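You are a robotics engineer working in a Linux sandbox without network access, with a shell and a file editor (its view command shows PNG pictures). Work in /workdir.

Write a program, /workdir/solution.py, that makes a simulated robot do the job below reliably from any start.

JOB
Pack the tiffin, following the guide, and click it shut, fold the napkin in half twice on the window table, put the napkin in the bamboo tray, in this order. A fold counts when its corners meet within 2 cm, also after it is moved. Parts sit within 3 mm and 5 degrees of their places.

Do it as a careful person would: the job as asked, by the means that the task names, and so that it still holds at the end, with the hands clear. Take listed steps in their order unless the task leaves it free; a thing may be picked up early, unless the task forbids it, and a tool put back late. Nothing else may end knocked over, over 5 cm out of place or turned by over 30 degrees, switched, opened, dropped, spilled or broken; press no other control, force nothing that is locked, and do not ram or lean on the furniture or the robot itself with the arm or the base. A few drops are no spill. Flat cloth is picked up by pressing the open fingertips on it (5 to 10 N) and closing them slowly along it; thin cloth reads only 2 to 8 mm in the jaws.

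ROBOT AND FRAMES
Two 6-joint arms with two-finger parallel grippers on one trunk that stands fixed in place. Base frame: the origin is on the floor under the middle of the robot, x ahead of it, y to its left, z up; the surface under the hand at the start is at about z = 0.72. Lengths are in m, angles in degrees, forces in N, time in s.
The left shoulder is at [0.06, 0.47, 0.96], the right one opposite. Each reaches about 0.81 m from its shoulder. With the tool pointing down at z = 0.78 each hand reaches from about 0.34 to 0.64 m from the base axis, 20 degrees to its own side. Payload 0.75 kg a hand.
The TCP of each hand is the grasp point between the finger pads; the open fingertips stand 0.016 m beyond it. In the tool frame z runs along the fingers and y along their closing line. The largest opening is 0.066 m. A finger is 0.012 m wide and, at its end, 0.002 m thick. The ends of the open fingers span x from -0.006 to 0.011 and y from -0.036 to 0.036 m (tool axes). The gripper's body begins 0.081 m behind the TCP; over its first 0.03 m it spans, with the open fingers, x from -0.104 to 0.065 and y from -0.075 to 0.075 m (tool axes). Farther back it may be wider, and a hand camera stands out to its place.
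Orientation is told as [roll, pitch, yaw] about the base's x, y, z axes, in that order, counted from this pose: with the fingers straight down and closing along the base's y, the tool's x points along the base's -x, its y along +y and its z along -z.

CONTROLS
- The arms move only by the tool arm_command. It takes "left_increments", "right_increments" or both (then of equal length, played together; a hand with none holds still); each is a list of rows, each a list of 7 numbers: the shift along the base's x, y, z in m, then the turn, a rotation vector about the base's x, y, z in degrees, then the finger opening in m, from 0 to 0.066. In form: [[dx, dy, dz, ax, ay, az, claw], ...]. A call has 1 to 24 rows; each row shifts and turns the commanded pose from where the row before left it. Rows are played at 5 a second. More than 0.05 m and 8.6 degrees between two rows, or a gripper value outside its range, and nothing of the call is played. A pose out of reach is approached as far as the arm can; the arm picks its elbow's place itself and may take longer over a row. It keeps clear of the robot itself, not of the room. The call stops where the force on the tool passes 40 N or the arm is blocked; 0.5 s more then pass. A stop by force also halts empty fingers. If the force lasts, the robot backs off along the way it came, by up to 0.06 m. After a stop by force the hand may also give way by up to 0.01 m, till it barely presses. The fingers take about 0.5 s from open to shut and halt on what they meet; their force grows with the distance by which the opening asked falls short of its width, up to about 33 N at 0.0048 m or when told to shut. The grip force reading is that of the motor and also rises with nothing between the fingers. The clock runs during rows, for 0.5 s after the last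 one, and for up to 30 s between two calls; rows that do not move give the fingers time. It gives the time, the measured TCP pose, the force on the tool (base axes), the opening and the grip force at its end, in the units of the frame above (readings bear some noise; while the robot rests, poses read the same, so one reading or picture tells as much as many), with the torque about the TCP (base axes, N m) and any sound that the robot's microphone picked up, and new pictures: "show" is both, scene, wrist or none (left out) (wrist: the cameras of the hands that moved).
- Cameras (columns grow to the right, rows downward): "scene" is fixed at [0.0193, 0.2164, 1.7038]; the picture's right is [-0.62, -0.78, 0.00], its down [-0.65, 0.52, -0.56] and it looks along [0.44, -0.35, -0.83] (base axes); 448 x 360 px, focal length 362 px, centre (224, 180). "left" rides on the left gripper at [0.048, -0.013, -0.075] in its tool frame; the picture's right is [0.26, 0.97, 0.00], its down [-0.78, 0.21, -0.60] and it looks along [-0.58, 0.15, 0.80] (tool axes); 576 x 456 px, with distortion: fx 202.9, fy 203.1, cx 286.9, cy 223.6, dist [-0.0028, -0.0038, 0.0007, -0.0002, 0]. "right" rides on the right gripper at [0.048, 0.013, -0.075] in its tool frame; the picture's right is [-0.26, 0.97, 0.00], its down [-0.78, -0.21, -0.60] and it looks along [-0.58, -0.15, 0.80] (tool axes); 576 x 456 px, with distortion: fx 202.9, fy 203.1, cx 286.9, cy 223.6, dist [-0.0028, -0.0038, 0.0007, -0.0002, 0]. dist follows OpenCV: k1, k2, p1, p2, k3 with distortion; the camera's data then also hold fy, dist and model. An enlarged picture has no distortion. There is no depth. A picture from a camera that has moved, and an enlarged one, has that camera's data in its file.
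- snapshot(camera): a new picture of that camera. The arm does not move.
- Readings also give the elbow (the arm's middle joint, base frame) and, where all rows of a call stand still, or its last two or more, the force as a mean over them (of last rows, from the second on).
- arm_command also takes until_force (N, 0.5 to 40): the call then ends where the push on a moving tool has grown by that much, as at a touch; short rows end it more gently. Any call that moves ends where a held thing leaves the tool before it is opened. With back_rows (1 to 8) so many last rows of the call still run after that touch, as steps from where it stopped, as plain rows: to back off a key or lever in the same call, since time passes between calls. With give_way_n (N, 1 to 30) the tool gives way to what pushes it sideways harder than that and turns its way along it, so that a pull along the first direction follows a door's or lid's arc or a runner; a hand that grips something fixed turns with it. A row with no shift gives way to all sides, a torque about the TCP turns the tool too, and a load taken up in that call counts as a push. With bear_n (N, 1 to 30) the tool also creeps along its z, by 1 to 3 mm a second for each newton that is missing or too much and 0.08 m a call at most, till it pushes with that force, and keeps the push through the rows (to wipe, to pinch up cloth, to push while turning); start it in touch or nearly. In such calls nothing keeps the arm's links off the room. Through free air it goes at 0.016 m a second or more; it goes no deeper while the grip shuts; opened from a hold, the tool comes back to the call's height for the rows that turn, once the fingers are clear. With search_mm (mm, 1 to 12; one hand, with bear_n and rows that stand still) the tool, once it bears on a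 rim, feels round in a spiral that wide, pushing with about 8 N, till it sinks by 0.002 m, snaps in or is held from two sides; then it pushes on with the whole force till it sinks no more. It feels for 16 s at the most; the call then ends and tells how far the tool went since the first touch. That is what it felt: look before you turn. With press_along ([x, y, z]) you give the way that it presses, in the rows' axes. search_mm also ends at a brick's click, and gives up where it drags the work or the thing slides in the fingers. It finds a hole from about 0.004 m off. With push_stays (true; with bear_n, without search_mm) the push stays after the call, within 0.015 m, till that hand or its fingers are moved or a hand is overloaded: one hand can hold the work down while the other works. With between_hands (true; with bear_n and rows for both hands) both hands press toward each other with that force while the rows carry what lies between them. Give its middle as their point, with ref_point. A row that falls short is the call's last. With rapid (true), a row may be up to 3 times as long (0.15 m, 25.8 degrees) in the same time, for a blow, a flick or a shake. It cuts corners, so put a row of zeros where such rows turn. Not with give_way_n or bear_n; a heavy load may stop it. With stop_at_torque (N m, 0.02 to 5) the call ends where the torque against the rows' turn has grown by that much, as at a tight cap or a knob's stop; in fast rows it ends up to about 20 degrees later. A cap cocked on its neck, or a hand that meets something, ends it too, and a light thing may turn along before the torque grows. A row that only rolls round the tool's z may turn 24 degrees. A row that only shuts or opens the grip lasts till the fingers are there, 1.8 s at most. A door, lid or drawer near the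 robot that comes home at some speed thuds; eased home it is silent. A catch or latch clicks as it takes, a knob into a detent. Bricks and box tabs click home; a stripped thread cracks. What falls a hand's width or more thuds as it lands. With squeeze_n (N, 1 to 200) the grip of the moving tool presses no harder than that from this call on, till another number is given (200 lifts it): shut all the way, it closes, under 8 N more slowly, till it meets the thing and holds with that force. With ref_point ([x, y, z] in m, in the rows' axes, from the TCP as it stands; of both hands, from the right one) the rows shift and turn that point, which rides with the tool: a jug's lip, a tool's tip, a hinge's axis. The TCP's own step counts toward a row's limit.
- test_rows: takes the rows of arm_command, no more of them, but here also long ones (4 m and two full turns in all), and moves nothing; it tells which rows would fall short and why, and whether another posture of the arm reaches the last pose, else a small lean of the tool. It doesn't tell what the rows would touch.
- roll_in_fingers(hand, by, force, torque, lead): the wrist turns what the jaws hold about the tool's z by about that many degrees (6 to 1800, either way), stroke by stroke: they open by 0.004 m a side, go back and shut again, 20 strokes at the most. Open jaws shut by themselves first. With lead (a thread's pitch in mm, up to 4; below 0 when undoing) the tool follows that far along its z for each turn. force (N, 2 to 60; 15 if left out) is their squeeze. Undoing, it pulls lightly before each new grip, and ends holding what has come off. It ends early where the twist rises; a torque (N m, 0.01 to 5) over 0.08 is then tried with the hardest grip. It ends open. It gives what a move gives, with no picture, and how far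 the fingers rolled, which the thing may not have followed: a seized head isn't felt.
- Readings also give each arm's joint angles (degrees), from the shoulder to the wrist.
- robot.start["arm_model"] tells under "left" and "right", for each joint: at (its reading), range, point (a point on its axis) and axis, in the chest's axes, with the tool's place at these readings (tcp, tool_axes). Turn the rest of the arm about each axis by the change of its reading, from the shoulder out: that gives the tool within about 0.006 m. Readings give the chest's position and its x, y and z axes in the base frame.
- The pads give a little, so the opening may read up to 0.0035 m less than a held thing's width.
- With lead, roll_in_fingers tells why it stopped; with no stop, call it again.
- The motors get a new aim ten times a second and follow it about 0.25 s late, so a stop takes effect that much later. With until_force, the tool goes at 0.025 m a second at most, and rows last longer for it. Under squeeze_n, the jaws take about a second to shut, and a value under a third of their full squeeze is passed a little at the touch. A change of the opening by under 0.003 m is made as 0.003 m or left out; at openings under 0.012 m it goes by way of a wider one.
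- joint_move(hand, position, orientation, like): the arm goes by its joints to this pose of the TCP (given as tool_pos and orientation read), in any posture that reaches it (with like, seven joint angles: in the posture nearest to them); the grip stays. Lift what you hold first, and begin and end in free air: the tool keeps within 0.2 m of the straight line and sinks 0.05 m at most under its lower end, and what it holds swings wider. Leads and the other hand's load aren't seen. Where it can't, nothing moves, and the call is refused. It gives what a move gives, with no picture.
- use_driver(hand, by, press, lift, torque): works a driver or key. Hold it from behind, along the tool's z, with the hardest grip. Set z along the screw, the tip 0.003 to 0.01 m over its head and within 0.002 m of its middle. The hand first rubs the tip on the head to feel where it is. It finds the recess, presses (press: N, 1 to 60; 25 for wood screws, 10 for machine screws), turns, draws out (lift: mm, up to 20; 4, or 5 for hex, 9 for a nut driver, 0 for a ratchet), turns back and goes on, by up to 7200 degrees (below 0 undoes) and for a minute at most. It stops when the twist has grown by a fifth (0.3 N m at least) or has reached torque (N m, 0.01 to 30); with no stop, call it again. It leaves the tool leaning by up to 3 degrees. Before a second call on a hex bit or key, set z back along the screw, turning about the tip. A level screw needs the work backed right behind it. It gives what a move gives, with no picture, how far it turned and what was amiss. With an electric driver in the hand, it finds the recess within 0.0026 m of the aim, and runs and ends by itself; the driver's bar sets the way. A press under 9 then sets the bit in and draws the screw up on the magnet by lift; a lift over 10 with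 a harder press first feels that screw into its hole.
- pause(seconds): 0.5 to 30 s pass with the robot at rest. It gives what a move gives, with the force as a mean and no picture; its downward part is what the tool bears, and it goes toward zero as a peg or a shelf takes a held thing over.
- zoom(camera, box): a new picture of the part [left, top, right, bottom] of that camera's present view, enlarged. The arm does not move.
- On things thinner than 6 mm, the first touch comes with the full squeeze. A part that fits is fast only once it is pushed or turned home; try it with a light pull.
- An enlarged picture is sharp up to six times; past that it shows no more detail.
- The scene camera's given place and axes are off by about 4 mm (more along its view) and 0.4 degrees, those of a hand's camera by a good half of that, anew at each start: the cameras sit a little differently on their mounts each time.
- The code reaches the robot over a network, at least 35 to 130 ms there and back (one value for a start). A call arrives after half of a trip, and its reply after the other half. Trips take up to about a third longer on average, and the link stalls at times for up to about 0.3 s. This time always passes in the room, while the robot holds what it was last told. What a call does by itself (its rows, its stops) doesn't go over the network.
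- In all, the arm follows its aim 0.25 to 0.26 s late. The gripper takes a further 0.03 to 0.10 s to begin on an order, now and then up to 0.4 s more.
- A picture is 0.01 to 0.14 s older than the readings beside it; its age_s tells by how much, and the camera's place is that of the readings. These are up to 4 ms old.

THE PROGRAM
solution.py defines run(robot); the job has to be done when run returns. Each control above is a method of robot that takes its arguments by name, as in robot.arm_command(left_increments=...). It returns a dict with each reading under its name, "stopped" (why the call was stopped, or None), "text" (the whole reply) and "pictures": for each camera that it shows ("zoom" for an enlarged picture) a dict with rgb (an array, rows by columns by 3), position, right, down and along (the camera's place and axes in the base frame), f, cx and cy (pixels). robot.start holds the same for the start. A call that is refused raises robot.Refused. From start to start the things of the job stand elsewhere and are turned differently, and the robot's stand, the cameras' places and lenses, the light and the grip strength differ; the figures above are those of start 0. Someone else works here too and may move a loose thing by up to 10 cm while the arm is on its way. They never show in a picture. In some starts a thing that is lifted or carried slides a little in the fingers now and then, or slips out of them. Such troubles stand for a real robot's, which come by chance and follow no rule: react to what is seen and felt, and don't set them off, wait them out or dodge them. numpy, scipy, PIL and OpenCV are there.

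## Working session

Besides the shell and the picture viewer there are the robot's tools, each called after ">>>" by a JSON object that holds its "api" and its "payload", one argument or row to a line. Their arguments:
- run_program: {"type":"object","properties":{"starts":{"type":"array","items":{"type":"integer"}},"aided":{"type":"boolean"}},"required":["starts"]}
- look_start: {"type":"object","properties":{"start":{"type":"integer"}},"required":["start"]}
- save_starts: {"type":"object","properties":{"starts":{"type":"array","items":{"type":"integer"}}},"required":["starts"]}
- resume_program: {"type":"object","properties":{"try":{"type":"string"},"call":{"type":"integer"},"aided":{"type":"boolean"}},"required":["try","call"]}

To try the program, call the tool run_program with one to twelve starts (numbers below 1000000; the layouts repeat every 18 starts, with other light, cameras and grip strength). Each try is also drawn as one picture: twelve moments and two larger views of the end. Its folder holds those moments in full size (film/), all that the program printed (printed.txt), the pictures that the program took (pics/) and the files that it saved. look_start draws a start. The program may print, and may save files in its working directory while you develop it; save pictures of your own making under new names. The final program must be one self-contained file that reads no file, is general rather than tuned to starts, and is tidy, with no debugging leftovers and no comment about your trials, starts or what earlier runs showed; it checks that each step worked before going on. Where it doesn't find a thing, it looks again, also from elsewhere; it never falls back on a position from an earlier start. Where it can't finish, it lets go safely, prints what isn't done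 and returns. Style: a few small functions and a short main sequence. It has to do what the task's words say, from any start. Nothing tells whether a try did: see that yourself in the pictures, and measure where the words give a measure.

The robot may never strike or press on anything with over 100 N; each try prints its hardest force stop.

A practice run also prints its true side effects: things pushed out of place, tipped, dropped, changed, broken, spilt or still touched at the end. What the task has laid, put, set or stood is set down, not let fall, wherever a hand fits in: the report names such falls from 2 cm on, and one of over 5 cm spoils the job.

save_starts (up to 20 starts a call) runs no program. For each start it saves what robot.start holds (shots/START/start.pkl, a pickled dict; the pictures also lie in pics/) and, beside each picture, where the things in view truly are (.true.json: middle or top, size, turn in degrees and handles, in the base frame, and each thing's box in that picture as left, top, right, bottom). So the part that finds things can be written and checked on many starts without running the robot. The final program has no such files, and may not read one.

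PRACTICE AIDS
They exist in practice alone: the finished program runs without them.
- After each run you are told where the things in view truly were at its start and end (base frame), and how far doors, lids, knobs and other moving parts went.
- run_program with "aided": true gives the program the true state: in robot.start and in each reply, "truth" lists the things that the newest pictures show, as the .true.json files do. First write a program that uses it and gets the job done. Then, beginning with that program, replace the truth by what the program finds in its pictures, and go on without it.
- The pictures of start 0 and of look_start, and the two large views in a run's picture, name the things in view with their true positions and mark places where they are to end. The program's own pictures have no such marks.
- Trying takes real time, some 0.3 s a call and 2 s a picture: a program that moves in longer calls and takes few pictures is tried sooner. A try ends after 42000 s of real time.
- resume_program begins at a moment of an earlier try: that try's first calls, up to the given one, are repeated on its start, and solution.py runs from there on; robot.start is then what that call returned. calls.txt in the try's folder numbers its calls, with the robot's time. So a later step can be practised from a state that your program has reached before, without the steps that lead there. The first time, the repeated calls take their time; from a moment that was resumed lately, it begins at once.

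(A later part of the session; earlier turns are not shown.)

```bash
cd /workdir && cat src/30_view.py src/40_calib.py src/50_things.py src/55_survey.py
```

```text
# ---------------------------------------------------------------- pictures

# One finger in tool axes, y counted outward from the jaw's face: its outline, and the
# three straight edges that the hand camera sees against the room.
FINGER_PARTS = ([(0.009, 0, 0.016), (-0.001, 0, 0.016), (0.009, 0.002, 0.016),
                 (-0.023, 0.004, -0.055), (0.019, 0.003, -0.036), (0.019, 0.021, -0.036)],
                [(0.026, 0.003, -0.041), (0.026, 0.028, -0.041), (-0.021, 0.004, -0.05), (0.026, 0.006, -0.06),
                 (0.026, 0.028, -0.06), (-0.018, 0.005, -0.078), (0.018, 0.028, -0.074)])
FINGER_EDGES = np.array([[(-0.0011, -0.0006, 0.0144), (-0.0209, 0.0045, -0.0447)],
                         [(0.0087, -0.0003, 0.0153), (-0.0005, -0.0007, 0.0144)],
                         [(0.0083, 0.0018, 0.0155), (0.0170, 0.0168, -0.0247)]])


def finger_points(points, side, width):
    return (np.asarray(points) + [0, width / 2, 0]) * [1, side, 1]


class View:
    """A picture without distortion, and the true place of its camera."""

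    def __init__(self, picture, arm=None):
        self.f, self.middle = picture["f"], np.array([picture["cx"], picture["cy"]]) - 0.5
        rgb = np.asarray(picture["rgb"], np.float32)
        if picture.get("dist") is not None:
            lens = [np.array([[self.f, 0, self.middle[0]], [0, fy, self.middle[1]], [0, 0, 1]])
                    for fy in (picture.get("fy", self.f), self.f)]
            rgb = cv2.undistort(rgb, lens[0], np.array(picture["dist"], float), None, lens[1])
        self.rgb = cv2.GaussianBlur(rgb, (0, 0), 0.7)
        self.pos = np.array(picture["position"], float)
        self.rot = Rotation.from_matrix(np.transpose([picture[k] for k in ("right", "down", "along")])).as_matrix()
        self.free = np.zeros(rgb.shape[:2], np.float32)
        self.free[3:-3, 3:-3] = 1
        self.layers = np.dstack([self.tints(), 0.5 * self.warmth(), 0.25 * np.log(self.light() + 20)])
        self.arm = arm
        if arm:
            self.q, self.width = arm.q, arm.width
            pos, rot, _ = arm.forward(self.q)
            self.seat = (self.pos - pos) @ rot, rot.T @ self.rot
            self.place(arm.offsets, arm.mount)
            for side in (-1, 1):
                for part in FINGER_PARTS:
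                    self.hide(self.from_tool(finger_points(part, side, self.width)), self.f / 50)

    def place(self, offsets, mount):
        self.tcp, self.tool, _ = self.arm.forward(self.q + offsets)
        self.pos = self.tcp + self.tool @ (self.seat[0] + mount[:3])
        self.rot = self.tool @ turn(mount[3:]) @ self.seat[1]

    def from_tool(self, points):
        return self.tcp + points @ self.tool.T

    def project(self, points):
        local = (points - self.pos) @ self.rot
        return self.f * local[..., :2] / np.maximum(local[..., 2:], 1e-3) + self.middle

    def ground(self, pixels, z):
        """Where the rays of these pixels meet the level z."""
        flat = (np.asarray(pixels) - self.middle) / self.f
        rays = np.concatenate([flat, np.ones_like(flat[..., :1])], -1) @ self.rot.T
        return self.pos + rays * (z - self.pos[2]) / np.minimum(rays[..., 2:], -1e-3)

    def hide(self, points, margin=0):
        """Mark what lies behind the hull of these points as not seen."""
        hull = cv2.convexHull(np.int32(np.clip(self.project(points), -3000, 3000)))
        cv2.fillConvexPoly(self.free, hull, 0)
        cv2.polylines(self.free, [hull], True, 0, 1 + int(2 * margin))

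    def light(self):
        return self.rgb.mean(2)

    def warmth(self):
        """From about -0.3 (the board) over 0 (steel) and 0.4 (wood) to 0.7 (a laddoo)."""
        return (self.rgb[..., 0] - self.rgb[..., 2]) / (self.rgb[..., 0] + self.rgb[..., 2] + 10)

    def tints(self):
        """Red against blue and green against both, in units of the light around."""
        red, green, blue = np.moveaxis(self.rgb, 2, 0)
        around = cv2.blur(self.light(), (31, 31)) + 30
        return np.dstack([(red - blue) / around, (2 * green - red - blue) / around])


def look(arm):
    """A new view from a hand's camera."""
    return View(arm.robot.snapshot(camera=arm.side)["pictures"][arm.side], arm)


def overview(robot, centre, half):
    """An enlarged view from the scene camera of what lies this near to a point."""
    scene = View(robot.start["pictures"]["scene"])
    pixels = scene.project(centre + half * np.array([heading(a) for a in np.arange(8) * np.pi / 4]))
    size = scene.rgb.shape[1::-1]
    box = [*np.clip(pixels.min(0), 0, size), *np.clip(pixels.max(0), 0, size)]
    return View(robot.zoom(camera="scene", box=[float(side) for side in box])["pictures"]["zoom"])


def sample(image, pixels):
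    """An image's values at pixels of any shape; zero outside it."""
    if image.ndim == 3:
        return np.stack([sample(image[..., k], pixels) for k in range(image.shape[2])], -1)
    return map_coordinates(image, [pixels[..., 1], pixels[..., 0]], order=1)


def normals(pixels, inside):
    """Unit normals of a convex outline in a picture, pointing away from a pixel inside."""
    along = np.gradient(pixels, axis=0)
    across = unit(along[:, ::-1] * [1, -1] + 1e-9)
    return across * np.sign(((pixels - inside) * across).sum(1, keepdims=True))


def find_edges(image, pixels, outward, reach, least):
    """The steepest step within reach of each pixel along its normal, and whether it is clear.

    A grey image has to rise outward. In a view's layers any change counts, but growing light less.
    """
    steps = np.arange(-reach - 1.5, reach + 1.6, 0.5)
    profile = sample(image, pixels[:, None] + outward[:, None] * steps[:, None])
    rise = profile[:, 4:] - profile[:, :-4]
    if rise.ndim == 3:
        rise[..., -1] = np.minimum(rise[..., -1], 0.4 * rise[..., -1])
        rise = np.linalg.norm(rise, axis=2)
    best, rows = rise[:, 1:-1].argmax(1) + 1, np.arange(len(pixels))
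    before, peak, after = rise[rows, best - 1], rise[rows, best], rise[rows, best + 1]
    shift = steps[best + 2] + 0.25 * (after - before) / np.maximum(2 * peak - before - after, 1e-6)
    clear = (peak > least) & (peak >= np.maximum(before, after))
    return pixels + outward * np.where(clear, shift, 0)[:, None], clear


def finger_marks(view, reach):
    """Points on the fingers' edges in tool axes, the pixels that show them, and their normals."""
    points, found, across, light = [], [], [], view.light()
    for side in (-1, 1):
        inside = view.project(view.from_tool(finger_points((0.002, 0.003, -0.005), side, view.width)))
        for (a, b), count in zip(FINGER_EDGES, (10, 4, 10)):
            edge = finger_points(a + (b - a) * np.linspace(0.2, 0.8, count)[:, None], side, view.width)
            pixels = view.project(view.from_tool(edge))
            outward = normals(pixels, inside)
            pixels, clear = find_edges(np.sqrt(light), pixels, outward, reach, 1.0)
            points.append(edge[clear]), found.append(pixels[clear]), across.append(outward[clear])
    return np.vstack(points), np.vstack(found), np.vstack(across)


# ---------------------------------------------------------------- calibration

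class Plan:
    """A grid on the table; pictures are laid on it as seen from above."""

    def __init__(self, centre, half, cell):
        half = np.broadcast_to(half, 2)
        self.cell = cell
        self.xy = np.stack(np.meshgrid(*[c + np.arange(-h, h, cell) for c, h in zip(centre, half)], indexing="ij"), -1)

    def lay(self, view, image, z):
        """An image on this grid at level z, and where the view really sees it."""
        pixels = np.float32(view.project(np.dstack([self.xy, np.broadcast_to(z, self.xy.shape[:2])])))
        return [cv2.remap(np.float32(layer), pixels, None, cv2.INTER_LINEAR) for layer in (image, view.free)]

    def stencil(self, half, yaw=0.0):
        """Coordinates along and across a heading, on a patch of this grid."""
        steps = np.arange(-int(half / self.cell), int(half / self.cell) + 1) * self.cell
        x, y = np.meshgrid(steps, steps, indexing="ij")
        return x * np.cos(yaw) + y * np.sin(yaw), y * np.cos(yaw) - x * np.sin(yaw)

    def best(self, score):
        index = np.unravel_index(score.argmax(), score.shape)
        return self.xy[index], float(score[index])


def mean_under(image, shape):
    return cv2.filter2D(np.float32(image), -1, np.float32(shape / np.abs(shape).sum()), borderType=cv2.BORDER_CONSTANT)


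def find_board(view):
    """The board's x, y and turn, to a centimetre or so, or None."""
    plan, found = Plan((0.5, -0.3), (0.45, 0.8), 0.005), []
    warmth, seen = plan.lay(view, view.warmth(), BOARD_Z)
    blue = seen * (warmth < -0.12)
    for yaw in np.radians(np.arange(-30, 31, 2)):
        along, across = plan.stencil(0.4, yaw)
        beyond = np.maximum(np.abs(along) - BOARD_HALF[0], np.abs(across) - BOARD_HALF[1])
        score = mean_under(blue - 0.2 * seen * (warmth > 0.1), beyond < 0) - mean_under(blue, (beyond > 0) & (beyond < 0.04))
        xy, value = plan.best(score)
        found.append((value, *xy, yaw))
    return np.array(max(found)[1:]) if max(found)[0] > 0.1 else None


def on_board(board, points):
    return points @ turn(board[2] * UP).T + at(board, 0)


def board_marks(view, board, reach):
    """Points on the board's outline in its own axes, the pixels that show them, and their normals."""
    points, found, across = [], [], []
    warmth, tint, inside = view.warmth(), view.tints()[..., 0], view.project(at(board, BOARD_Z))
    camera = (view.pos - at(board, 0)) @ turn(board[2] * UP)
    for axis, side in ((0, -1), (0, 1), (1, -1), (1, 1)):
        along = np.arange(0.01 - BOARD_HALF[1 - axis], BOARD_HALF[1 - axis], 0.008)
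        edge = np.full((len(along), 3), TABLE_Z if side * camera[axis] > BOARD_HALF[axis] else BOARD_Z)
        edge[:, axis], edge[:, 1 - axis] = side * BOARD_HALF[axis], along
        pixels = view.project(on_board(board, edge))
        outward = normals(pixels, inside)
        pixels, clear = find_edges(np.clip(warmth, -0.15, 0.15) if reach > 8 else tint, pixels, outward, reach, 0.1)
        for step in (-5, -3, 3, 5):
            beside = pixels + step * outward
            clear &= (np.sign(step) * sample(warmth, beside) > 0.04) & (sample(view.free, beside) > 0.5)
        points.append(edge[clear]), found.append(pixels[clear]), across.append(outward[clear])
    return np.vstack(points), np.vstack(found), np.vstack(across)


def disc(radius):
    return cv2.getStructuringElement(cv2.MORPH_ELLIPSE, (2 * int(radius) + 1,) * 2)


def check_marks(view):
    """The pixels of the middles of the napkin's red checks."""
    plan = Plan((0.42, 0.1), 0.27, 0.001)
    rgb, seen = plan.lay(view, view.rgb, TABLE_Z)
    tone = cv2.GaussianBlur((rgb @ [1, -2, 1]) / (rgb.sum(2) + 20), (0, 0), 4)
    clear = cv2.erode(np.uint8(seen > 0.5), disc(11), borderValue=0) > 0
    i, j = np.nonzero(clear & (tone == cv2.dilate(tone, disc(10))) & (tone > np.maximum(0.08, cv2.erode(tone, disc(16)) + 0.06)))
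    sides = np.array([[tone[i + 2, j], tone[i, j + 2]], [tone[i - 2, j], tone[i, j - 2]]])
    points = np.c_[plan.xy[i, j] + 0.001 * ((sides[0] - sides[1]) / (2 * tone[i, j] - sides.sum(0))).T, np.full(len(i), TABLE_Z)]
    return view.project(points[np.linalg.norm(points - view.pos, axis=1) < 2 * (view.pos[2] - TABLE_Z)])


def calibrate(views, board, reaches=(30, 20, 12, 6, 3, 3)):
    """Fit the arms' joint offsets, their cameras' mounts and the board's place to these views.

    They show the board's edges and the fingers; some also show the same checks of the napkin.
    """
    arms = list(dict.fromkeys(view.arm for view in views))
    spread = np.r_[0.02, 0.02, 0.05, np.tile(np.r_[np.radians([1.5, 1.5, 1.5, 3, 3, 3]), [0.002] * 6], len(arms))]
    x = np.r_[board, *[np.r_[arm.offsets, arm.mount] for arm in arms]]
    first, readings = np.r_[board, np.zeros(len(x) - 3)], [view.arm.forward(view.q)[0] for view in views]

    def place(x):
        for arm, values in zip(arms, x[3:].reshape(-1, 2, 6)):
            arm.offsets, arm.mount = values
        for view in views:
            view.place(view.arm.offsets, view.arm.mount)
        return np.vstack([view.ground(pixels, TABLE_Z + 0.001)[:, :2] for view, pixels in zip(views, checks)])

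    def misfit(x):
        spots = place(x)
        misses = [(spots[pairs[:, 0]] - spots[pairs[:, 1]]).ravel() / 0.005]
        for view, (rim, fingers) in zip(views, marks):
            for points, (_, pixels, outward) in ((on_board(x[:3], rim[0]), rim), (view.from_tool(fingers[0]), fingers)):
                misses.append(((view.project(points) - pixels) * outward).sum(1))
        miss, strays = np.concatenate(misses), np.ravel([view.tcp for view in views]) - np.ravel(readings)
        return np.r_[(x - first) / spread, strays / 0.006, miss / (1 + (8 * miss / reach) ** 2) ** 0.25]

    for reach in reaches:
        checks = [check_marks(view) if reach < 8 and len(arms) > 1 else np.zeros((0, 2)) for view in views]
        pairs = cKDTree(place(x)).query_pairs(0.012, output_type="ndarray")
        marks = [(board_marks(view, x[:3], reach), finger_marks(view, min(reach, 12))) for view in views]
        x = least_squares(misfit, x, x_scale=spread, max_nfev=12).x
    return x[:3], sum(len(rim[0]) for rim, _ in marks), float(np.median(np.abs(misfit(x))))

# ---------------------------------------------------------------- things

def ring(radius, z=0.0, count=72):
    angles = np.linspace(0, 2 * np.pi, count, endpoint=False)
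    return np.c_[radius * np.cos(angles), radius * np.sin(angles), np.full(count, z)]


TIN_RADIUS, LADDOO_RADIUS, TRAY_HALF = 0.056, 0.0185, 0.095
FLOOR, NESTING = 0.003, 0.005                  # a tin's floor over its foot; how deep it sits in the one below
ROTI = np.vstack([ring(0.0125, end, 36)[:, [2, 0, 1]] * [1, 1, 0.82] for end in (-0.033, 0.033)])
LADDOO = np.vstack([ring(LADDOO_RADIUS * np.cos(a), LADDOO_RADIUS * np.sin(a), 40) for a in np.linspace(-1.1, 1.5, 20)])
TRAY = ring(0.01, 0, 30) + np.sign(ring(0.01, 0, 30).round(9)) * (TRAY_HALF - 0.01)
WALL, SPOT = ring(TIN_RADIUS, -0.018), ring(0.005, 0, 6)

# body: points whose hull is the outline; height: of their origin over the foot; top: over the origin;
# core and radius: the plan, as half the sides of a rectangle and a margin round it;
# skin: points that show its colour; hue: red less green, and green less blue, as shares of the light.
Shape = namedtuple("Shape", "count body height top core radius skin hue")
SHAPES = {
    "tray": Shape(1, TRAY, 0.020, 0, (0.085, 0.085), 0.01, ring(0.05, -0.016, 12), (0.06, 0.12)),
    "yellow tin": Shape(1, ring(TIN_RADIUS), 0.046, 0, (0, 0), TIN_RADIUS, WALL, (0.11, 0.18)),
    "red tin": Shape(1, ring(TIN_RADIUS), 0.046, 0, (0, 0), TIN_RADIUS, WALL, (0.34, 0)),
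    "green tin": Shape(1, ring(TIN_RADIUS), 0.052, 0, (0, 0), TIN_RADIUS, WALL, (-0.21, 0.1)),
    "lid": Shape(1, ring(TIN_RADIUS), 0.009, 0.022, (0, 0), TIN_RADIUS, ring(0.035, 0.002, 12), (0.01, 0.01)),
    "roti": Shape(3, ROTI, 0.010, 0.010, (0.029, 0.008), 0.004, SPOT, (0.04, 0.085)),
    "laddoo": Shape(4, LADDOO, 0.0168, 0.014, (0, 0), LADDOO_RADIUS, SPOT, (0.12, 0.19)),
}
RESTING = np.array([0.02, 0.02, 0.0007, 0.002, 0.002, 0.5])      # how far a first guess may be off


class Thing:
    def __init__(self, kind, pos, yaw=0.0):
        self.kind, self.pos, self.rot = kind, np.array(pos, float), turn(yaw * UP)
        self.shape, self.body, self.support = SHAPES[kind], SHAPES[kind].body, 0.0
        self.small, self.tries = self.shape.count > 1, 0

    @property
    def yaw(self):
        return bearing(self.rot[:, 0])

    def distance(self, points):
        """How far points lie outside it, or outside the column below it."""
        local = (points - self.pos) @ turn(self.yaw * UP)
        beside = np.linalg.norm(np.maximum(np.abs(local[..., :2]) - self.shape.core, 0), axis=-1) - self.shape.radius
        above = local[..., 2] - self.shape.top
        return np.where((beside > 0) & (above > 0), np.hypot(beside, above), np.maximum(beside, above))

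    def points(self):
        return self.pos + self.body @ self.rot.T

    def outline(self, view, count=60):
        """Points spread evenly along its outline in a view: in its own axes, as pixels, their normals."""
        pixels = view.project(self.points())
        hull = cv2.convexHull(np.float32(pixels), returnPoints=False)[:, 0]
        hull = np.r_[hull, hull[0]]
        length = np.r_[0, np.cumsum(np.linalg.norm(np.diff(pixels[hull], axis=0), axis=1))]
        marks = (np.arange(count) + 0.5) / count * length[-1]
        own = np.transpose([np.interp(marks, length, axis) for axis in self.body[hull].T])
        pixels = view.project(self.pos + own @ self.rot.T)
        return own, pixels, normals(pixels, view.project(self.pos))

    def marks(self, view, reach):
        """Its outline's points with a clear edge in reach; and how many are in sight at all."""
        own, pixels, outward = self.outline(view)
        seen = sample(view.free, pixels) > 0.5
        found, clear = find_edges(view.layers, pixels, outward, reach, 0.12)
        clear &= seen & (sample(view.free, found) > 0.5)
        return own[clear], found[clear], outward[clear], seen.sum()

    def fit(self, views, spread=RESTING, axes=np.eye(3), reach=0.006):
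        """Move it onto the edges in these views; support tells what share of its outline they bear out."""
        pos, rot, x = self.pos, self.rot, np.zeros(6)

        def misses(x):
            self.pos, self.rot = pos + axes @ x[:3], turn(axes @ x[3:]) @ rot
            return np.concatenate([((view.project(self.pos + own @ self.rot.T) - found) * outward).sum(1)
                                   for view, (own, found, outward, _) in zip(views, marks)])

        def misfit(x):
            miss = misses(x)
            return np.r_[miss / np.sqrt(1 + (miss / softness) ** 2), 0.7 * x / spread]

        scales = [view.f / np.linalg.norm(view.pos - pos) for view in views]
        for share in (1, 0.6, 0.3, 0.15, 0.15):
            marks = [self.marks(view, max(2.5, share * reach * scale)) for view, scale in zip(views, scales)]
            softness = max(0.8, share * reach * np.mean(scales) / 2)
            x = least_squares(misfit, x, x_scale=spread, max_nfev=8).x
        borne = np.abs(misses(x)) < max(1.0, 0.0008 * np.mean(scales))
        self.support = borne.sum() / max(25, sum(mark[3] for mark in marks))
        if self.small and borne.any():                               # one straight edge alone proves nothing
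            self.support *= 1 - (unit(np.vstack([mark[0] for mark in marks])[borne] / self.body.max(0)).mean(0)[:2] ** 2).sum()
        return self

    def stain(self, views):
        """How far its colour in these views is from that of its kind."""
        colours, skin = [], self.pos + self.shape.skin
        for view in views:
            pixels, seen = view.project(skin), True
            if self.shape.skin is WALL:
                seen = (unit(view.pos - skin) * unit(WALL * [1, 1, 0])).sum(1) > 0.3
            colours.append(sample(view.rgb, pixels)[seen & (sample(view.free, pixels) > 0.5)])
        colours = np.vstack(colours)
        hues = -np.diff(colours) / (colours.sum(1, keepdims=True) + 20)
        return np.linalg.norm(np.median(hues, 0) - self.shape.hue) if len(hues) > 4 else 0.08


def edge_field(views, plan, levels):
    """The edges that views show on a plan, as complex numbers: their strength, and twice their bearing."""
    total, weights = 0, 0.1
    for view in views:
        layers, seen = plan.lay(view, view.layers, levels)
        slope = (np.gradient(layers, axis=0) + 1j * np.gradient(layers, axis=1))
        steep = (view.pos[2] - levels) ** 2 / ((view.pos[2] - levels) ** 2 + ((plan.xy - view.pos[:2]) ** 2).sum(2))
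        weight = cv2.erode(seen, disc(2)) * steep ** 2
        total, weights = total + weight * (slope ** 2).sum(2) / ((np.abs(slope) ** 2).sum(2) + 0.04 ** 2), weights + weight
    return total / weights


def candidates(kind, views, plan, floor, most):
    """Things of a kind at the places and turns where the views' edges suit its plan best."""
    shape, scores = SHAPES[kind], []
    field = edge_field(views, plan, floor + shape.height)
    yaws = np.radians({"roti": np.arange(0, 180, 10), "tray": np.arange(-45, 45, 3)}.get(kind, [0]))
    for yaw in yaws:
        local = plan.stencil(np.hypot(*shape.core) + shape.radius + 0.004, yaw)
        along, across = (np.sign(axis) * np.maximum(np.abs(axis) - half, 0) for axis, half in zip(local, shape.core))
        band = np.abs(np.hypot(along, across) - shape.radius) < 0.0017
        twice = 2 * (np.arctan2(across, along) + yaw)
        scores.append(mean_under(field.real, band * np.cos(twice)) + mean_under(field.imag, band * np.sin(twice)))
    score, turns = np.max(scores, 0), np.argmax(scores, 0)
    peaks = np.argwhere((score == cv2.dilate(score, disc(5))) & (score > 0.15))
    peaks = sorted(map(tuple, peaks), key=lambda peak: -score[peak])[:most]
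    return [Thing(kind, at(plan.xy[peak], floor[peak] + shape.height), yaws[turns[peak]]) for peak in peaks]


class Bench:
    """The board and the things on and round it, as last seen; of the stack, only its top and what lies in that."""
    HOLLOW = ("tray", "red tin", "green tin")

    def __init__(self, arm, board):
        self.arm, self.board, self.things, self.hold = arm, board, [], None

    def all(self, kind):
        return [thing for thing in self.things if thing.kind == kind]

    def contents(self, tin):
        return [thing for thing in self.things if thing.small and not tin.small and gap(thing.pos, tin.pos) < 0.05]

    def floor(self, xy, small=False):
        """The height on which a thing would stand at these points; a small one may lie in the tray or a tin."""
        local = (xy - self.board[:2]) @ turn(self.board[2] * UP)[:2, :2]
        level = np.where((np.abs(local) < BOARD_HALF).all(-1), BOARD_Z, TABLE_Z)
        for thing in self.things:
            if small and thing.kind in self.HOLLOW:
                inside = thing.distance(np.concatenate([xy, 0 * xy[..., :1]], -1)) < -0.012
                level = np.maximum(level, inside * (thing.pos[2] - thing.shape.height + FLOOR))
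        return level

    def overlap(self, thing, other):
        if thing.small and other.kind in self.HOLLOW:
            return False
        return other.distance(at(thing.pos, 0)) < min(thing.shape.radius + thing.shape.core[1], TIN_RADIUS) - 0.008

    def search(self, kind, views, centre, half, others, level=None):
        """The things of a kind that these views show near a point, apart from the others; the surest first."""
        plan, shape, found, kept = Plan(centre[:2], half, 0.002), SHAPES[kind], [], []
        floor = self.floor(plan.xy, shape.count > 1) if level is None else np.full(plan.xy.shape[:2], level)
        for thing in candidates(kind, views, plan, floor, 6 + 6 * shape.count):
            if thing.stain(views) < 0.13:
                near = [view for view in views if gap(view.pos, thing.pos) < 1.7 * (view.pos[2] - thing.pos[2])]
                found.append((thing.fit(near or views).support - 3 * max(0, thing.stain(views) - 0.04), thing))
        DEBUG("search", kind, found)
        for merit, thing in sorted(found, key=lambda entry: -entry[0]):
            if merit > (0.45 if thing.small else 0.2) and not any(self.overlap(thing, other) for other in others + kept):
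                kept.append(thing)
        return kept

    def seek(self, thing, views, half):
        """The likeliest sighting of a thing near where it was, or None."""
        others = [other for other in self.things if gap(other.pos, thing.pos) > (0 if thing.small else 0.05)]
        foot = thing.pos[2] - thing.shape.height
        found = self.search(thing.kind, views, thing.pos, half, others, foot if foot > BOARD_Z + 0.02 and not thing.small else None)
        return found[0] if found else None

    def update(self, thing, sighting):
        for food in self.contents(thing):
            food.pos = food.pos + at(sighting.pos - thing.pos, 0)
        thing.pos, thing.rot, thing.support = sighting.pos, turn(sighting.yaw * UP), sighting.support

    def confirm(self, thing, view):
        """Find a thing again in a close view, where it was or near there; tell whether it is seen."""
        guesses = [thing.pos]
        if thing.small and thing.pos[2] < BOARD_Z + 0.03:
            levels = set(self.floor(thing.pos[:2] + ring(0.02, 0, 8)[:, :2], True))
            guesses = [view.ground(view.project(thing.pos), level + thing.shape.height) for level in levels]
        sightings = [Thing(thing.kind, pos, thing.yaw).fit([view], reach=reach) for pos in guesses for reach in (0.003, 0.008)]
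        if max(sighting.support for sighting in sightings) < 0.65:
            sightings += [other for other in [self.seek(thing, [view], 0.14)] if other and other.support > 0.7]
        best = max(sightings, key=lambda sighting: sighting.support)
        DEBUG("confirm", thing, best)
        wedged = thing.kind == "roti" and thing.pos[2] > BOARD_Z + 0.03 and best.stain([view]) < 0.045   # its sides hardly show
        seen = best.support > (0.12 if wedged else 0.35)
        if seen:
            self.update(thing, best)
        return seen

# Per view: its place from the board's middle, its height, the hand's turn and lean in degrees, the opening.
BOARD_VIEWS = [(0.02, 0.17, 0.98, 0, -15, 0.066), (0.02, -0.12, 0.98, 0, -15, 0.04), (-0.03, -0.12, 0.93, -70, 0, 0.066),
               (-0.03, -0.02, 0.93, -100, 0, 0.04), (-0.05, 0.05, 0.93, 80, 0, 0.066), (0.02, 0.2, 0.92, 20, 0, 0.04)]
MORE_VIEWS = [(0.08, 0.3, 0.94, 30, 10, 0.066), (0.0, 0.3, 0.94, -40, 0, 0.066), (0.1, 0.05, 0.94, 0, 0, 0.066),
              (-0.08, 0.05, 0.94, 0, 0, 0.066), (0.03, -0.25, 0.94, -20, 0, 0.066)]


def survey_board(arm, board, places=BOARD_VIEWS):
    views = []
    for x, y, z, yaw, lean, arm.opening in places:
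        rot = hand_pose(*np.radians([yaw, lean, yaw]))
        arm.move(*arm.reaching(at(board[:2] + [x, y], z) + rot @ TIP, rot))
        views.append(look(arm))
    return views


def take_stock(arm):
    """Find the board, calibrate the arm on it, and find all things there; give also the views."""
    board = find_board(View(arm.robot.snapshot(camera="scene")["pictures"]["scene"]))
    views = survey_board(arm, board)
    bench = Bench(arm, calibrate(views, board)[0])
    for places in ([], MORE_VIEWS):
        more, bench.things = survey_board(arm, bench.board, places), []
        for kind, shape in SHAPES.items():
            bench.things += bench.search(kind, views + more, bench.board[:2] + [0.02, 0.05], (0.29, 0.45), bench.things)[:shape.count]
        missing = [kind for kind, shape in SHAPES.items() if len(bench.all(kind)) < shape.count]
        if not missing:
            return bench, views
    raise Trouble(f"not all is to be found: {', '.join(missing)}")
```

```bash
cd /workdir && cat src/60_tiffin.py; cat dry.py; cat cm.py
```

```text
# ---------------------------------------------------------------- handling

# wall: how far from its middle a thing is pinched; level: the fingertips' height over its origin;
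# widths: what the jaws read on it; squeeze: the force to hold it with; lean: the best lean of the hand;
# play: how far it may sit from where it was taken, in tool axes (three shifts and three turns).
Grip = namedtuple("Grip", "wall level openings widths squeeze lean play")
TIN_GRIP = Grip(0.055, -0.024, (0.024, 0.014), (0.001, 0.008), 200, 0, (0.01, 0.01, 0.002, 0.02, 0.02, 0.02))
GRIPS = {
    "red tin": TIN_GRIP, "green tin": TIN_GRIP,
    "lid": Grip(0, 0.009, (0.045,), (0.014, 0.030), 200, 0, (0.01, 0.001, 0.002, 0.01, 0.03, 0.01)),
    "roti": Grip(0, -0.001, (0.038, 0.030), (0.014, 0.027), 8, 0, (0.01, 0.001, 0.0003, 0.002, 0.005, 0.01)),
    "laddoo": Grip(0, -0.002, (0.054, 0.043), (0.028, 0.040), 8, 0.26, (0.01, 0.0005, 0.002, 0.01, 0.01, 0.01)),
}


def hand_points(opening):
    """Points on the fingers, the gripper's body and the cameras in tool axes, and the room that each needs."""
    fingers = [(0.004 + x * (0.006 + 0.3 * up), side * (opening / 2 + y * (0.002 + 0.3 * up)), 0.016 - up)
               for up in np.arange(0, 0.08, 0.006) for x in (-1, 0, 1) for y in (0, 1) for side in (-1, 1)]
    body = [(x, y, z) for x in np.linspace(-0.104, 0.065, 9) for y in np.linspace(-0.075, 0.075, 7) for z in (-0.081, -0.11)]
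    body += [(x, y, z) for x, z in ((0.065, -0.07), (0.035, -0.06), (-0.16, -0.13)) for y in (-0.02, 0.01, 0.04)]
    return np.array(fingers + body), np.r_[np.zeros(len(fingers)), np.full(len(body), 0.005)]


def room(bench, thing, pose, opening):
    """The least gap between the hand at a pose and all but this thing."""
    points, needs = hand_points(opening)
    points = pose[0] + points @ pose[1].T
    gaps = [other.distance(points) for other in bench.things if other is not thing and gap(other.pos, pose[0]) < 0.3]
    local, own = [(p - at(bench.board, TABLE_Z)) @ turn(bench.board[2] * UP) for p in (points, thing.pos)]
    foot = max(0.195, own[0] + 0.03)                                  # the guide leans back behind the board
    gaps += [0.87 * (foot + 0.55 * local[:, 2] - local[:, 0]), local[:, 2]]
    return (np.min(gaps, 0) - needs).min()


def away(rot):
    """The way by which a hand comes and goes: along its fingers, but steeper if they lean far."""
    return unit(UP - rot[2, 1] * rot[:, 1] - rot[:, 2])


def feasible(bench, thing, pose, opening):
    """Whether the hand can come to a pose, touching nothing but with the very fingertips."""
    way = [(pose[0] + back * away(pose[1]), pose[1]) for back in (0, 0.02, 0.05, 0.09)]
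    return (all(room(bench, thing, step, opening) > least for step, least in zip(way, (-0.004, 0, 0, 0)))
            and all(bench.arm.posture(*step, 0.02) is not None for step in way))


def inner_pose(food, point, yaw, tin):
    """The hand's orientation at a point in a tin: it leans clear of the wall."""
    outward, share = bearing(point - tin.pos), min(1.0, gap(point, tin.pos) / 0.022)
    if food.kind == "roti":
        return hand_pose(wrap(yaw, np.pi), 0.07 * share, outward)
    return hand_pose(outward, GRIPS[food.kind].lean * share, outward)


def plan_grasp(bench, thing, goal=None):
    """The best pose and opening to take a thing, or None; with a goal, such that it can be set down level there."""
    arm, grip, plans = bench.arm, GRIPS[thing.kind], []
    for tin in bench.things:
        if tin.kind.endswith("tin") and thing in bench.contents(tin):
            return *tip_pose(thing.pos + grip.level * UP, inner_pose(thing, thing.pos, thing.yaw, tin)), grip.openings[-1]
    yaws = thing.yaw + np.arange(0, 2 * np.pi, np.pi if thing.kind == "roti" else np.pi / 10)
    leans = np.arange(0, 0.25 if goal is not None and thing.kind == "roti" else 0.95, 0.1)
    for yaw, wall, lean in product(yaws, {grip.wall, -grip.wall}, leans):
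        tip = thing.pos + wall * heading(yaw + np.pi / 2) + grip.level * UP
        for side in (0,) if not lean else np.arange(4) * np.pi / 2 if thing.small and lean < 0.45 else (0, np.pi):
            pose, tilt = tip_pose(tip, hand_pose(yaw, lean, yaw + side)), gap(lean * heading(side), (grip.lean, 0))
            twist = abs(wrap(yaw - bearing(tip - arm.shoulder))) + 0.5 * abs(wrap(yaw - bearing(-arm.rot[:, 0])))
            plans += [(min(room(bench, thing, pose, opening), 0.006) + 0.15 * opening - 0.012 * tilt - 0.0006 * twist, pose, opening)
                      for opening in grip.openings]
    for _, (pos, rot), opening in sorted(plans, key=lambda plan: -plan[0]):
        arrives = goal is None or thing.small or arm.posture(pos + goal - thing.pos + 0.03 * UP, rot, 0.06) is not None
        if arrives and feasible(bench, thing, (pos, rot), opening):
            return pos, rot, opening
    return None


def travel(bench, pos, rot):
    """Go up, across above everything, and down to a pose."""
    arm, height = bench.arm, max(thing.pos[2] + thing.shape.top for thing in bench.things) + 0.055
    if gap(arm.pos, pos) > 0.04 or np.linalg.norm(turn_between(arm.rot, rot)) > 0.3:
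        if arm.tip[2] < height - 0.015:
            arm.move(*arm.reaching(at(arm.tip, height), arm.rot))
        arm.move(*arm.reaching(at(pos + rot @ TIP, max(height, (pos + rot @ TIP)[2])), rot))
    arm.move(pos, rot, within=0.002)


def look_down(bench, point, height, turned=0.0):
    """A view from the hand's camera, set right above a point."""
    arm, yaw = bench.arm, bearing(point - bench.arm.shoulder) + turned
    spot = arm.shoulder + limited(at(point + 0.005 * heading(yaw) - arm.shoulder, 0), 0.62)
    arm.opening = OPEN
    travel(bench, *arm.reaching(at(spot, height), hand_pose(yaw)))
    return look(arm)


def recover(bench, thing):
    """Look for a thing from above: round where it was, and then all over the board."""
    height = max(other.pos[2] + other.shape.top for other in bench.things) + 0.1
    views = [look_down(bench, thing.pos, height, turned) for turned in (0, 1.2)]
    sighting = bench.seek(thing, views, 0.2)
    if not sighting:
        sighting = bench.seek(thing, views + survey_board(bench.arm, bench.board), 0.5)
    if not sighting:
        raise Trouble(f"the {thing.kind} is not to be found")
    bench.update(thing, sighting)


def inspect(bench, tin, *foods):
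    """Look straight down on a tin, and see where it and these things in it are."""
    view = look_down(bench, tin.pos, tin.pos[2] + 0.055)
    for thing in (tin, *foods):
        if not bench.confirm(thing, view):
            recover(bench, thing)
    DEBUG("inspect", (tin, *foods))


class Hold:
    """A thing in the fingers, and where it sits in them."""

    def __init__(self, arm, thing):
        self.arm, self.thing, self.grip = arm, thing, GRIPS[thing.kind]
        self.pos, self.rot = (thing.pos - arm.pos) @ arm.rot, arm.rot.T @ thing.rot
        self.pos[1], self.upright = np.sign(self.pos[1]) * self.grip.wall, arm.rot

    def firm(self):
        return self.grip.widths[0] < self.arm.width < self.grip.widths[1]

    def check(self):
        if not self.firm():
            raise Mishap(f"the {self.thing.kind} is not in the fingers")

    def measure(self):
        """Look where it sits now; give the view, with the thing blotted out."""
        self.check()
        view = look(self.arm)
        seen = Thing(self.thing.kind, view.from_tool(self.pos))
        seen.rot = view.tool @ self.rot
        if seen.fit([view], np.array(self.grip.play), view.tool).support > 0.2:
            self.pos = (seen.pos - view.tcp) @ view.tool
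        DEBUG("held", self, seen)
        view.hide(np.vstack([seen.points(), seen.points() - (not seen.small) * seen.shape.height * UP]), 4)
        return view

    def pose(self, goal, rot):
        """The hand's pose, turned so, that brings the thing's foot to where it stands at goal."""
        return goal - rot @ self.pos + limited(self.thing.shape.height * at(rot @ self.rot @ UP, 0), 0.003), rot


def take(bench, thing, pos, rot, opening):
    """Go to a thing, see that it is still there, and lift it; tell whether it was."""
    arm, grip = bench.arm, GRIPS[thing.kind]
    arm.opening = opening
    for rise in (0.05, 0.0):
        planned, yaw = thing.pos, thing.yaw
        travel(bench, pos + (rise + thing.shape.top - grip.level + 0.012) * away(rot), rot)
        if not bench.confirm(thing, look(arm)):
            recover(bench, thing)
            return False
        spin = (thing.kind == "roti") * wrap(thing.yaw - yaw, np.pi)
        if gap(thing.pos, planned) > 0.008 or abs(spin) > 0.15:
            return False
        pos, rot = thing.pos + turn(spin * UP) @ (pos - planned), turn(spin * UP) @ rot
    arm.move(pos + 0.012 * away(rot), rot, step=0.012, within=0.0015)
    arm.move(pos, rot, step=0.006, within=0.0012)
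    arm.grip(0.0, squeeze_n=grip.squeeze)
    bench.hold = Hold(arm, thing)
    DEBUG("gripped", bench.hold, pos)
    arm.move(pos + 0.04 * away(rot), rot, step=0.012)
    bench.hold.check()
    return True


def set_down(bench, goal, rot, clear, opening, drop=-0.002, shake=0.0):
    """Lower the held thing from so far above its goal, shake it into its seat, open the fingers and draw them out."""
    arm, hold = bench.arm, bench.hold
    pos, rot = hold.pose(goal, rot)
    arm.move(pos + clear * UP, rot, step=0.012, within=0.001)
    arm.move(pos + max(drop, 0.003) * UP, rot, step=0.005, within=0.0008)
    if drop < 0.003:
        arm.move(pos + drop * UP, rot, step=0.003)
    if shake:
        arm.follow([(pos + drop * UP + shift, rot) for shift in [*ring(shake, 0, 10), shake * heading(0), 0, 0]])
    hold.check()
    DEBUG("down", hold, pos)
    bench.hold, hold.thing.pos, hold.thing.rot = None, goal, turn(bearing(rot @ hold.rot[:, 0]) * UP)
    arm.grip(opening, 3)
    DEBUG("open", hold, pos)
    arm.follow([(pos + drop * UP + rise * away(rot), rot) for rise in (0.003, 0.006, 0.01, 0.015, 0.022, 0.032, 0.045, 0.06)])


def free_spots(bench, thing):
    """Places on the board in easy reach: first the near ones with room all round."""
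    xs, ys = (np.linspace(-half, half, int(half / 0.01)) for half in BOARD_HALF - thing.shape.radius - 0.03)
    grid = on_board(bench.board, np.array([(x, y, BOARD_Z) for x in xs for y in ys]))
    spots = np.array([spot for spot in grid if 0.33 < gap(spot, bench.arm.shoulder) < (0.61 if thing.small else 0.53)])
    others = [other for other in bench.things if other is not thing and other not in bench.contents(thing)]
    roomy = np.minimum(np.min([other.distance(spots) for other in others], 0), thing.shape.radius + 0.07)
    return spots[np.argsort(0.05 * np.linalg.norm(spots - thing.pos, axis=1) - roomy)], others


def put_aside(bench):
    """Set the held thing down on a free part of the board, so that it stands level."""
    hold, shoulder = bench.hold, bench.arm.shoulder
    for spot in free_spots(bench, hold.thing)[0]:
        goal = spot + hold.thing.shape.height * UP
        rot = turn(hold.thing.small * wrap(bearing(goal - shoulder) - bearing(hold.thing.pos - shoulder)) * UP) @ hold.upright
        rot = hand_pose(bearing(goal - shoulder)) if hold.thing.kind == "laddoo" else rot
        if feasible(bench, hold.thing, hold.pose(goal, rot), hold.grip.openings[0]):
            travel(bench, *hold.pose(goal + 0.03 * UP, rot))
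            return set_down(bench, goal, rot, 0.012, hold.grip.openings[0])
    raise Trouble(f"there is no room to put down the {hold.thing.kind}")


def drag_stack(bench, tin, thing):
    """Pinch the top tin's rim and draw the stack away from a thing."""
    arm, (spots, others) = bench.arm, free_spots(bench, tin)
    for spot in spots:
        way = at(tin.pos, BOARD_Z) + np.linspace(0.1, 1, 10)[:, None] * at(spot - tin.pos, 0)
        if gap(spot, tin.pos) < 0.14 and gap(spot, thing.pos) > gap(tin.pos, thing.pos) + 0.03 and min(other.distance(way).min() for other in others) > TIN_RADIUS:
            break
    else:
        raise Trouble("there is no room to move the tiffin to")
    shift, arm.opening = at(spot - tin.pos, 0), 0.024
    pos, rot = tip_pose(tin.pos + 0.055 * unit(shift) - 0.012 * UP, hand_pose(wrap(bearing(shift) + np.pi / 2, np.pi)))
    travel(bench, pos + 0.025 * UP, rot)
    arm.move(pos, rot, step=0.008, within=0.002)
    arm.grip(0.0, squeeze_n=200)
    arm.move(pos + shift, rot, step=0.005)
    arm.grip(0.024, 2)
    arm.move(arm.pos + 0.05 * UP, step=0.01)
    bench.update(tin, Thing(tin.kind, tin.pos + shift))
    inspect(bench, tin)


def fetch(bench, thing, goal, stack):
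    """Get a thing into the fingers; where it is hard to get at, look again, and move it or the stack."""
    sure = False
    for _ in range(8):
        if bench.hold:
            return bench.hold
        if plan := plan_grasp(bench, thing, goal):
            take(bench, thing, *plan)
        elif not sure:
            recover(bench, thing)
        elif plan := plan_grasp(bench, thing):
            if take(bench, thing, *plan):
                put_aside(bench)
        elif stack.kind != "yellow tin" and gap(stack.pos, thing.pos) < 0.25:
            drag_stack(bench, stack, thing)
        else:
            break
        sure = not plan
    raise Mishap(f"the {thing.kind} cannot be taken")


def regain(bench):
    """After a mishap: go up, and if the held thing has got away, look for it."""
    arm, hold = bench.arm, bench.hold
    arm.grip(arm.opening, 2)
    below = arm.pos + arm.rot @ hold.pos if hold else None
    arm.move(*arm.reaching(arm.tip - 0.04 * arm.rot[:, 2], arm.rot))
    if hold and not hold.firm():
        bench.hold, thing = None, hold.thing
        thing.pos = at(below, BOARD_Z + thing.shape.height)
        recover(bench, thing)


def persist(step, bench, thing, *place):
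    """Repeat a step till it is seen to have worked."""
    for _ in range(6):
        try:
            if step(bench, thing, *place):
                return
        except Mishap as mishap:
            print(f"{thing.kind}: {mishap}; trying again")
            regain(bench)
    raise Trouble(f"the {thing.kind} is not in its place")


# ---------------------------------------------------------------- the tiffin

# Per piece: its place in the tin, in the board's axes, and how high over its middle the fingertips have to stay.
ROTI_SLOTS = [(0, 0.024, -0.005), (0, -0.024, -0.005), (0, 0, 0.01)]
LADDOO_SLOTS = [(0.0195 * x, 0.0195 * y, 0.001) for x, y in ((1, -1), (-1, 1), (1, 1), (-1, -1))]


def seat(tier, base):
    """Where a tin or the lid sits on the tin below it."""
    return base.pos + (tier.shape.height - NESTING) * UP


def press_home(bench, tier):
    """Press on the middle of a tin's floor, or on the lid's knob; tell whether it is heard to catch."""
    arm, outward = bench.arm, unit(at(tier.pos - bench.arm.shoulder, 0))
    level = tier.pos[2] + (tier.shape.top if tier.kind == "lid" else FLOOR - tier.shape.height)
    down = -UP - 0.25 * outward                 # the soft arm would slide outward under a push straight down
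    arm.opening = 0.008
    pos, rot = arm.reaching(at(tier.pos, level), hand_pose(bearing(outward)))
    travel(bench, pos + 0.006 * UP, rot)
    for force in (8, 16, 23, 30):
        reply = play({arm: [[0] * 6 + [arm.opening]] * 7}, bear_n=force, press_along=list(unit(down)))
        DEBUG("press", force, pos)
        if "heard: snap" in reply["text"]:
            break
    for _ in range(6):
        if arm.pos[2] < pos[2] + 0.02:
            play({arm: [[*(-0.008 * down), 0, 0, 0, arm.opening]] * 4})
    return "heard: snap" in reply["text"]


def stack(bench, tier, base):
    """Set a tin or the lid on the top tin and press it home."""
    hold = fetch(bench, tier, seat(tier, base), base)
    rot = hand_pose(bearing(base.pos - bench.arm.shoulder))
    aside = rot @ ([0.02, -0.14, 0.06] if hold.pos[1] >= 0 else [0, 0.12, 0.06])     # from here the base is in sight
    travel(bench, *bench.arm.reaching(hold.pose(seat(tier, base) - aside, rot)[0] + rot @ TIP, rot))
    if not bench.confirm(base, hold.measure()):
        put_aside(bench)
        recover(bench, base)
        return False
    bench.arm.move(*hold.pose(seat(tier, base) + 0.035 * UP, hold.upright))
    hold.measure()
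    set_down(bench, seat(tier, base), hold.upright, 0.012, hold.grip.openings[-1], shake=0.003)
    inspect(bench, tier)
    if gap(tier.pos, base.pos) > 0.006 or not press_home(bench, tier):
        return False
    bench.things = [thing for thing in bench.things if thing is tier or gap(thing.pos, tier.pos) > 0.05]
    return True


def pack(bench, food, tin, slot):
    """Lay a roti or a laddoo at its place in a tin."""
    offset, yaw = turn(bench.board[2] * UP) @ at(slot, food.shape.height + FLOOR - tin.shape.height), bench.board[2]
    hold = fetch(bench, food, tin.pos + offset, tin)
    rot, planned = inner_pose(food, tin.pos + offset, yaw, tin), tin.pos
    travel(bench, *hold.pose(tin.pos + 0.055 * UP, rot))
    if not bench.confirm(tin, hold.measure()):
        put_aside(bench)
        recover(bench, tin)
    if not bench.hold or gap(tin.pos, planned) > 0.008:
        return False
    drop = np.clip(slot[2] + TIP[2] - hold.pos[2], 0, 0.015)
    set_down(bench, tin.pos + offset, rot, food.shape.height + food.shape.top, hold.grip.openings[-1], drop)
    inspect(bench, tin, food)
    food.tries += 1
    return gap(food.pos, tin.pos + offset) < (0.003 if food.tries < 3 and any(slot[:2]) else 0.012)


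def next_food(bench, kind, tin):
    """The nearest loose piece that is easy to take."""
    loose = sorted(set(bench.all(kind)) - set(bench.contents(tin)), key=lambda food: gap(food.pos, bench.arm.shoulder))
    return next((food for food in loose if plan_grasp(bench, food, tin.pos)), loose[0])


def pack_tiffin(bench):
    """Follow the guide: the red tin, three rotis, the green tin, four laddoos, the lid."""
    (yellow,), (red,), (green,), (lid,) = map(bench.all, ("yellow tin", "red tin", "green tin", "lid"))
    inspect(bench, yellow)
    for tin, base, kind, slots in ((red, yellow, "roti", ROTI_SLOTS), (green, red, "laddoo", LADDOO_SLOTS)):
        persist(stack, bench, tin, base)
        for slot in slots:
            persist(pack, bench, next_food(bench, kind, tin), tin, slot)
    persist(stack, bench, lid, green)
"""kinematic dry run: python3 dry.py start [state.pkl]  (runs solution.py against a perfect arm, blank pictures)"""
import sys,pickle,copy,numpy as np,runpy,os,json
from scipy.spatial.transform import Rotation as Rot
G=runpy.run_path('solution.py'); Arm=G['Arm']
class Robot:
    Refused=Exception
    def __init__(s,start,state=None):
        s.start=pickle.load(open(f'/workdir/shots/{start%18}/start.pkl','rb')); s.t=0; s.calls=0
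        s.start['truth']=json.load(open(f'/workdir/shots/{start%18}/pics/000_scene.true.json'))['things']
        if state:
            st=pickle.load(open(state,'rb')); s.start['arm_model']=st['model']; s.start.pop('truth')
        s.A={k:Arm(s,k) for k in('left','right')}
        if state:
            for e in st['log']: s.A[e['side']].q=e['q']
        s.cmd={k:a.forward(a.q)[:2] for k,a in s.A.items()}; s.w={k:.066 for k in s.A}; s.start.update(s.reply())
    def reply(s):
        r=dict(stopped=None,text='',t=s.t,pictures=dict(s.start['pictures']))
        for k,a in s.A.items():
            p,R,_=a.forward(a.q); q=np.zeros(7); q[a.JOINTS]=np.degrees(a.q)
            r.update({k+'_tool_pos':p,k+'_orientation':Rot.from_matrix(R@G['DOWN_POSE']).as_euler('xyz',degrees=True),k+'_joint angles':q,k+'_width':max(s.w[k],.002),k+'_ft_force':[0,0,0],k+'_ft_torque':[0,0,0],k+'_grip_force':0})
        return r
    def arm_command(s,**o):
        s.calls+=1; n=0
        for k,a in s.A.items():
            rows=o.get(k+'_increments',[]); assert len(rows)<=24; n=max(n,len(rows))
            for row in rows:
                assert np.linalg.norm(row[:3])<=.05 and np.linalg.norm(row[3:6])<=8.6 and 0<=row[6]<=.066,row
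                p,R=s.cmd[k]; s.cmd[k]=(p+row[:3],Rot.from_rotvec(row[3:6],degrees=True).as_matrix()@R); s.w[k]=row[6]
                q=a.inverse(*s.cmd[k],a.q)
                if q is not None: a.q=a.q+np.sign(q-a.q)*np.maximum(np.abs(q-a.q)-a.FRICTION,0)
        s.t+=n*.2+.6; return s.reply()
    def snapshot(s,camera): return s.reply()
    def zoom(s,camera,box): return s.reply()
r=Robot(int(sys.argv[1]),sys.argv[2] if len(sys.argv)>2 else None); os.makedirs('/tmp/dry',exist_ok=True); os.chdir('/tmp/dry')
G['run'](r); print('dry ok',r.t,r.calls)
import sys,pickle
for r in sys.argv[1:]:
    calls=[l.split() for l in open(f'runs/{r}/calls.txt') if l[0].isdigit()]; log=pickle.load(open(f'runs/{r}/state.pkl','rb'))['log']
    snaps=[int(c[0]) for c in calls if c[-1]=='snapshot']; z=[int(c[0]) for c in calls if c[-1]=='zoom']
    if len(snaps)>len(log): snaps.remove(z[0]-1)
    print(r,' '.join('%d%s%s'%(n,l['side'][0],l['tag']) for n,l in zip(snaps[-len(log):],log) if l['tag'] not in('survey',)))
```

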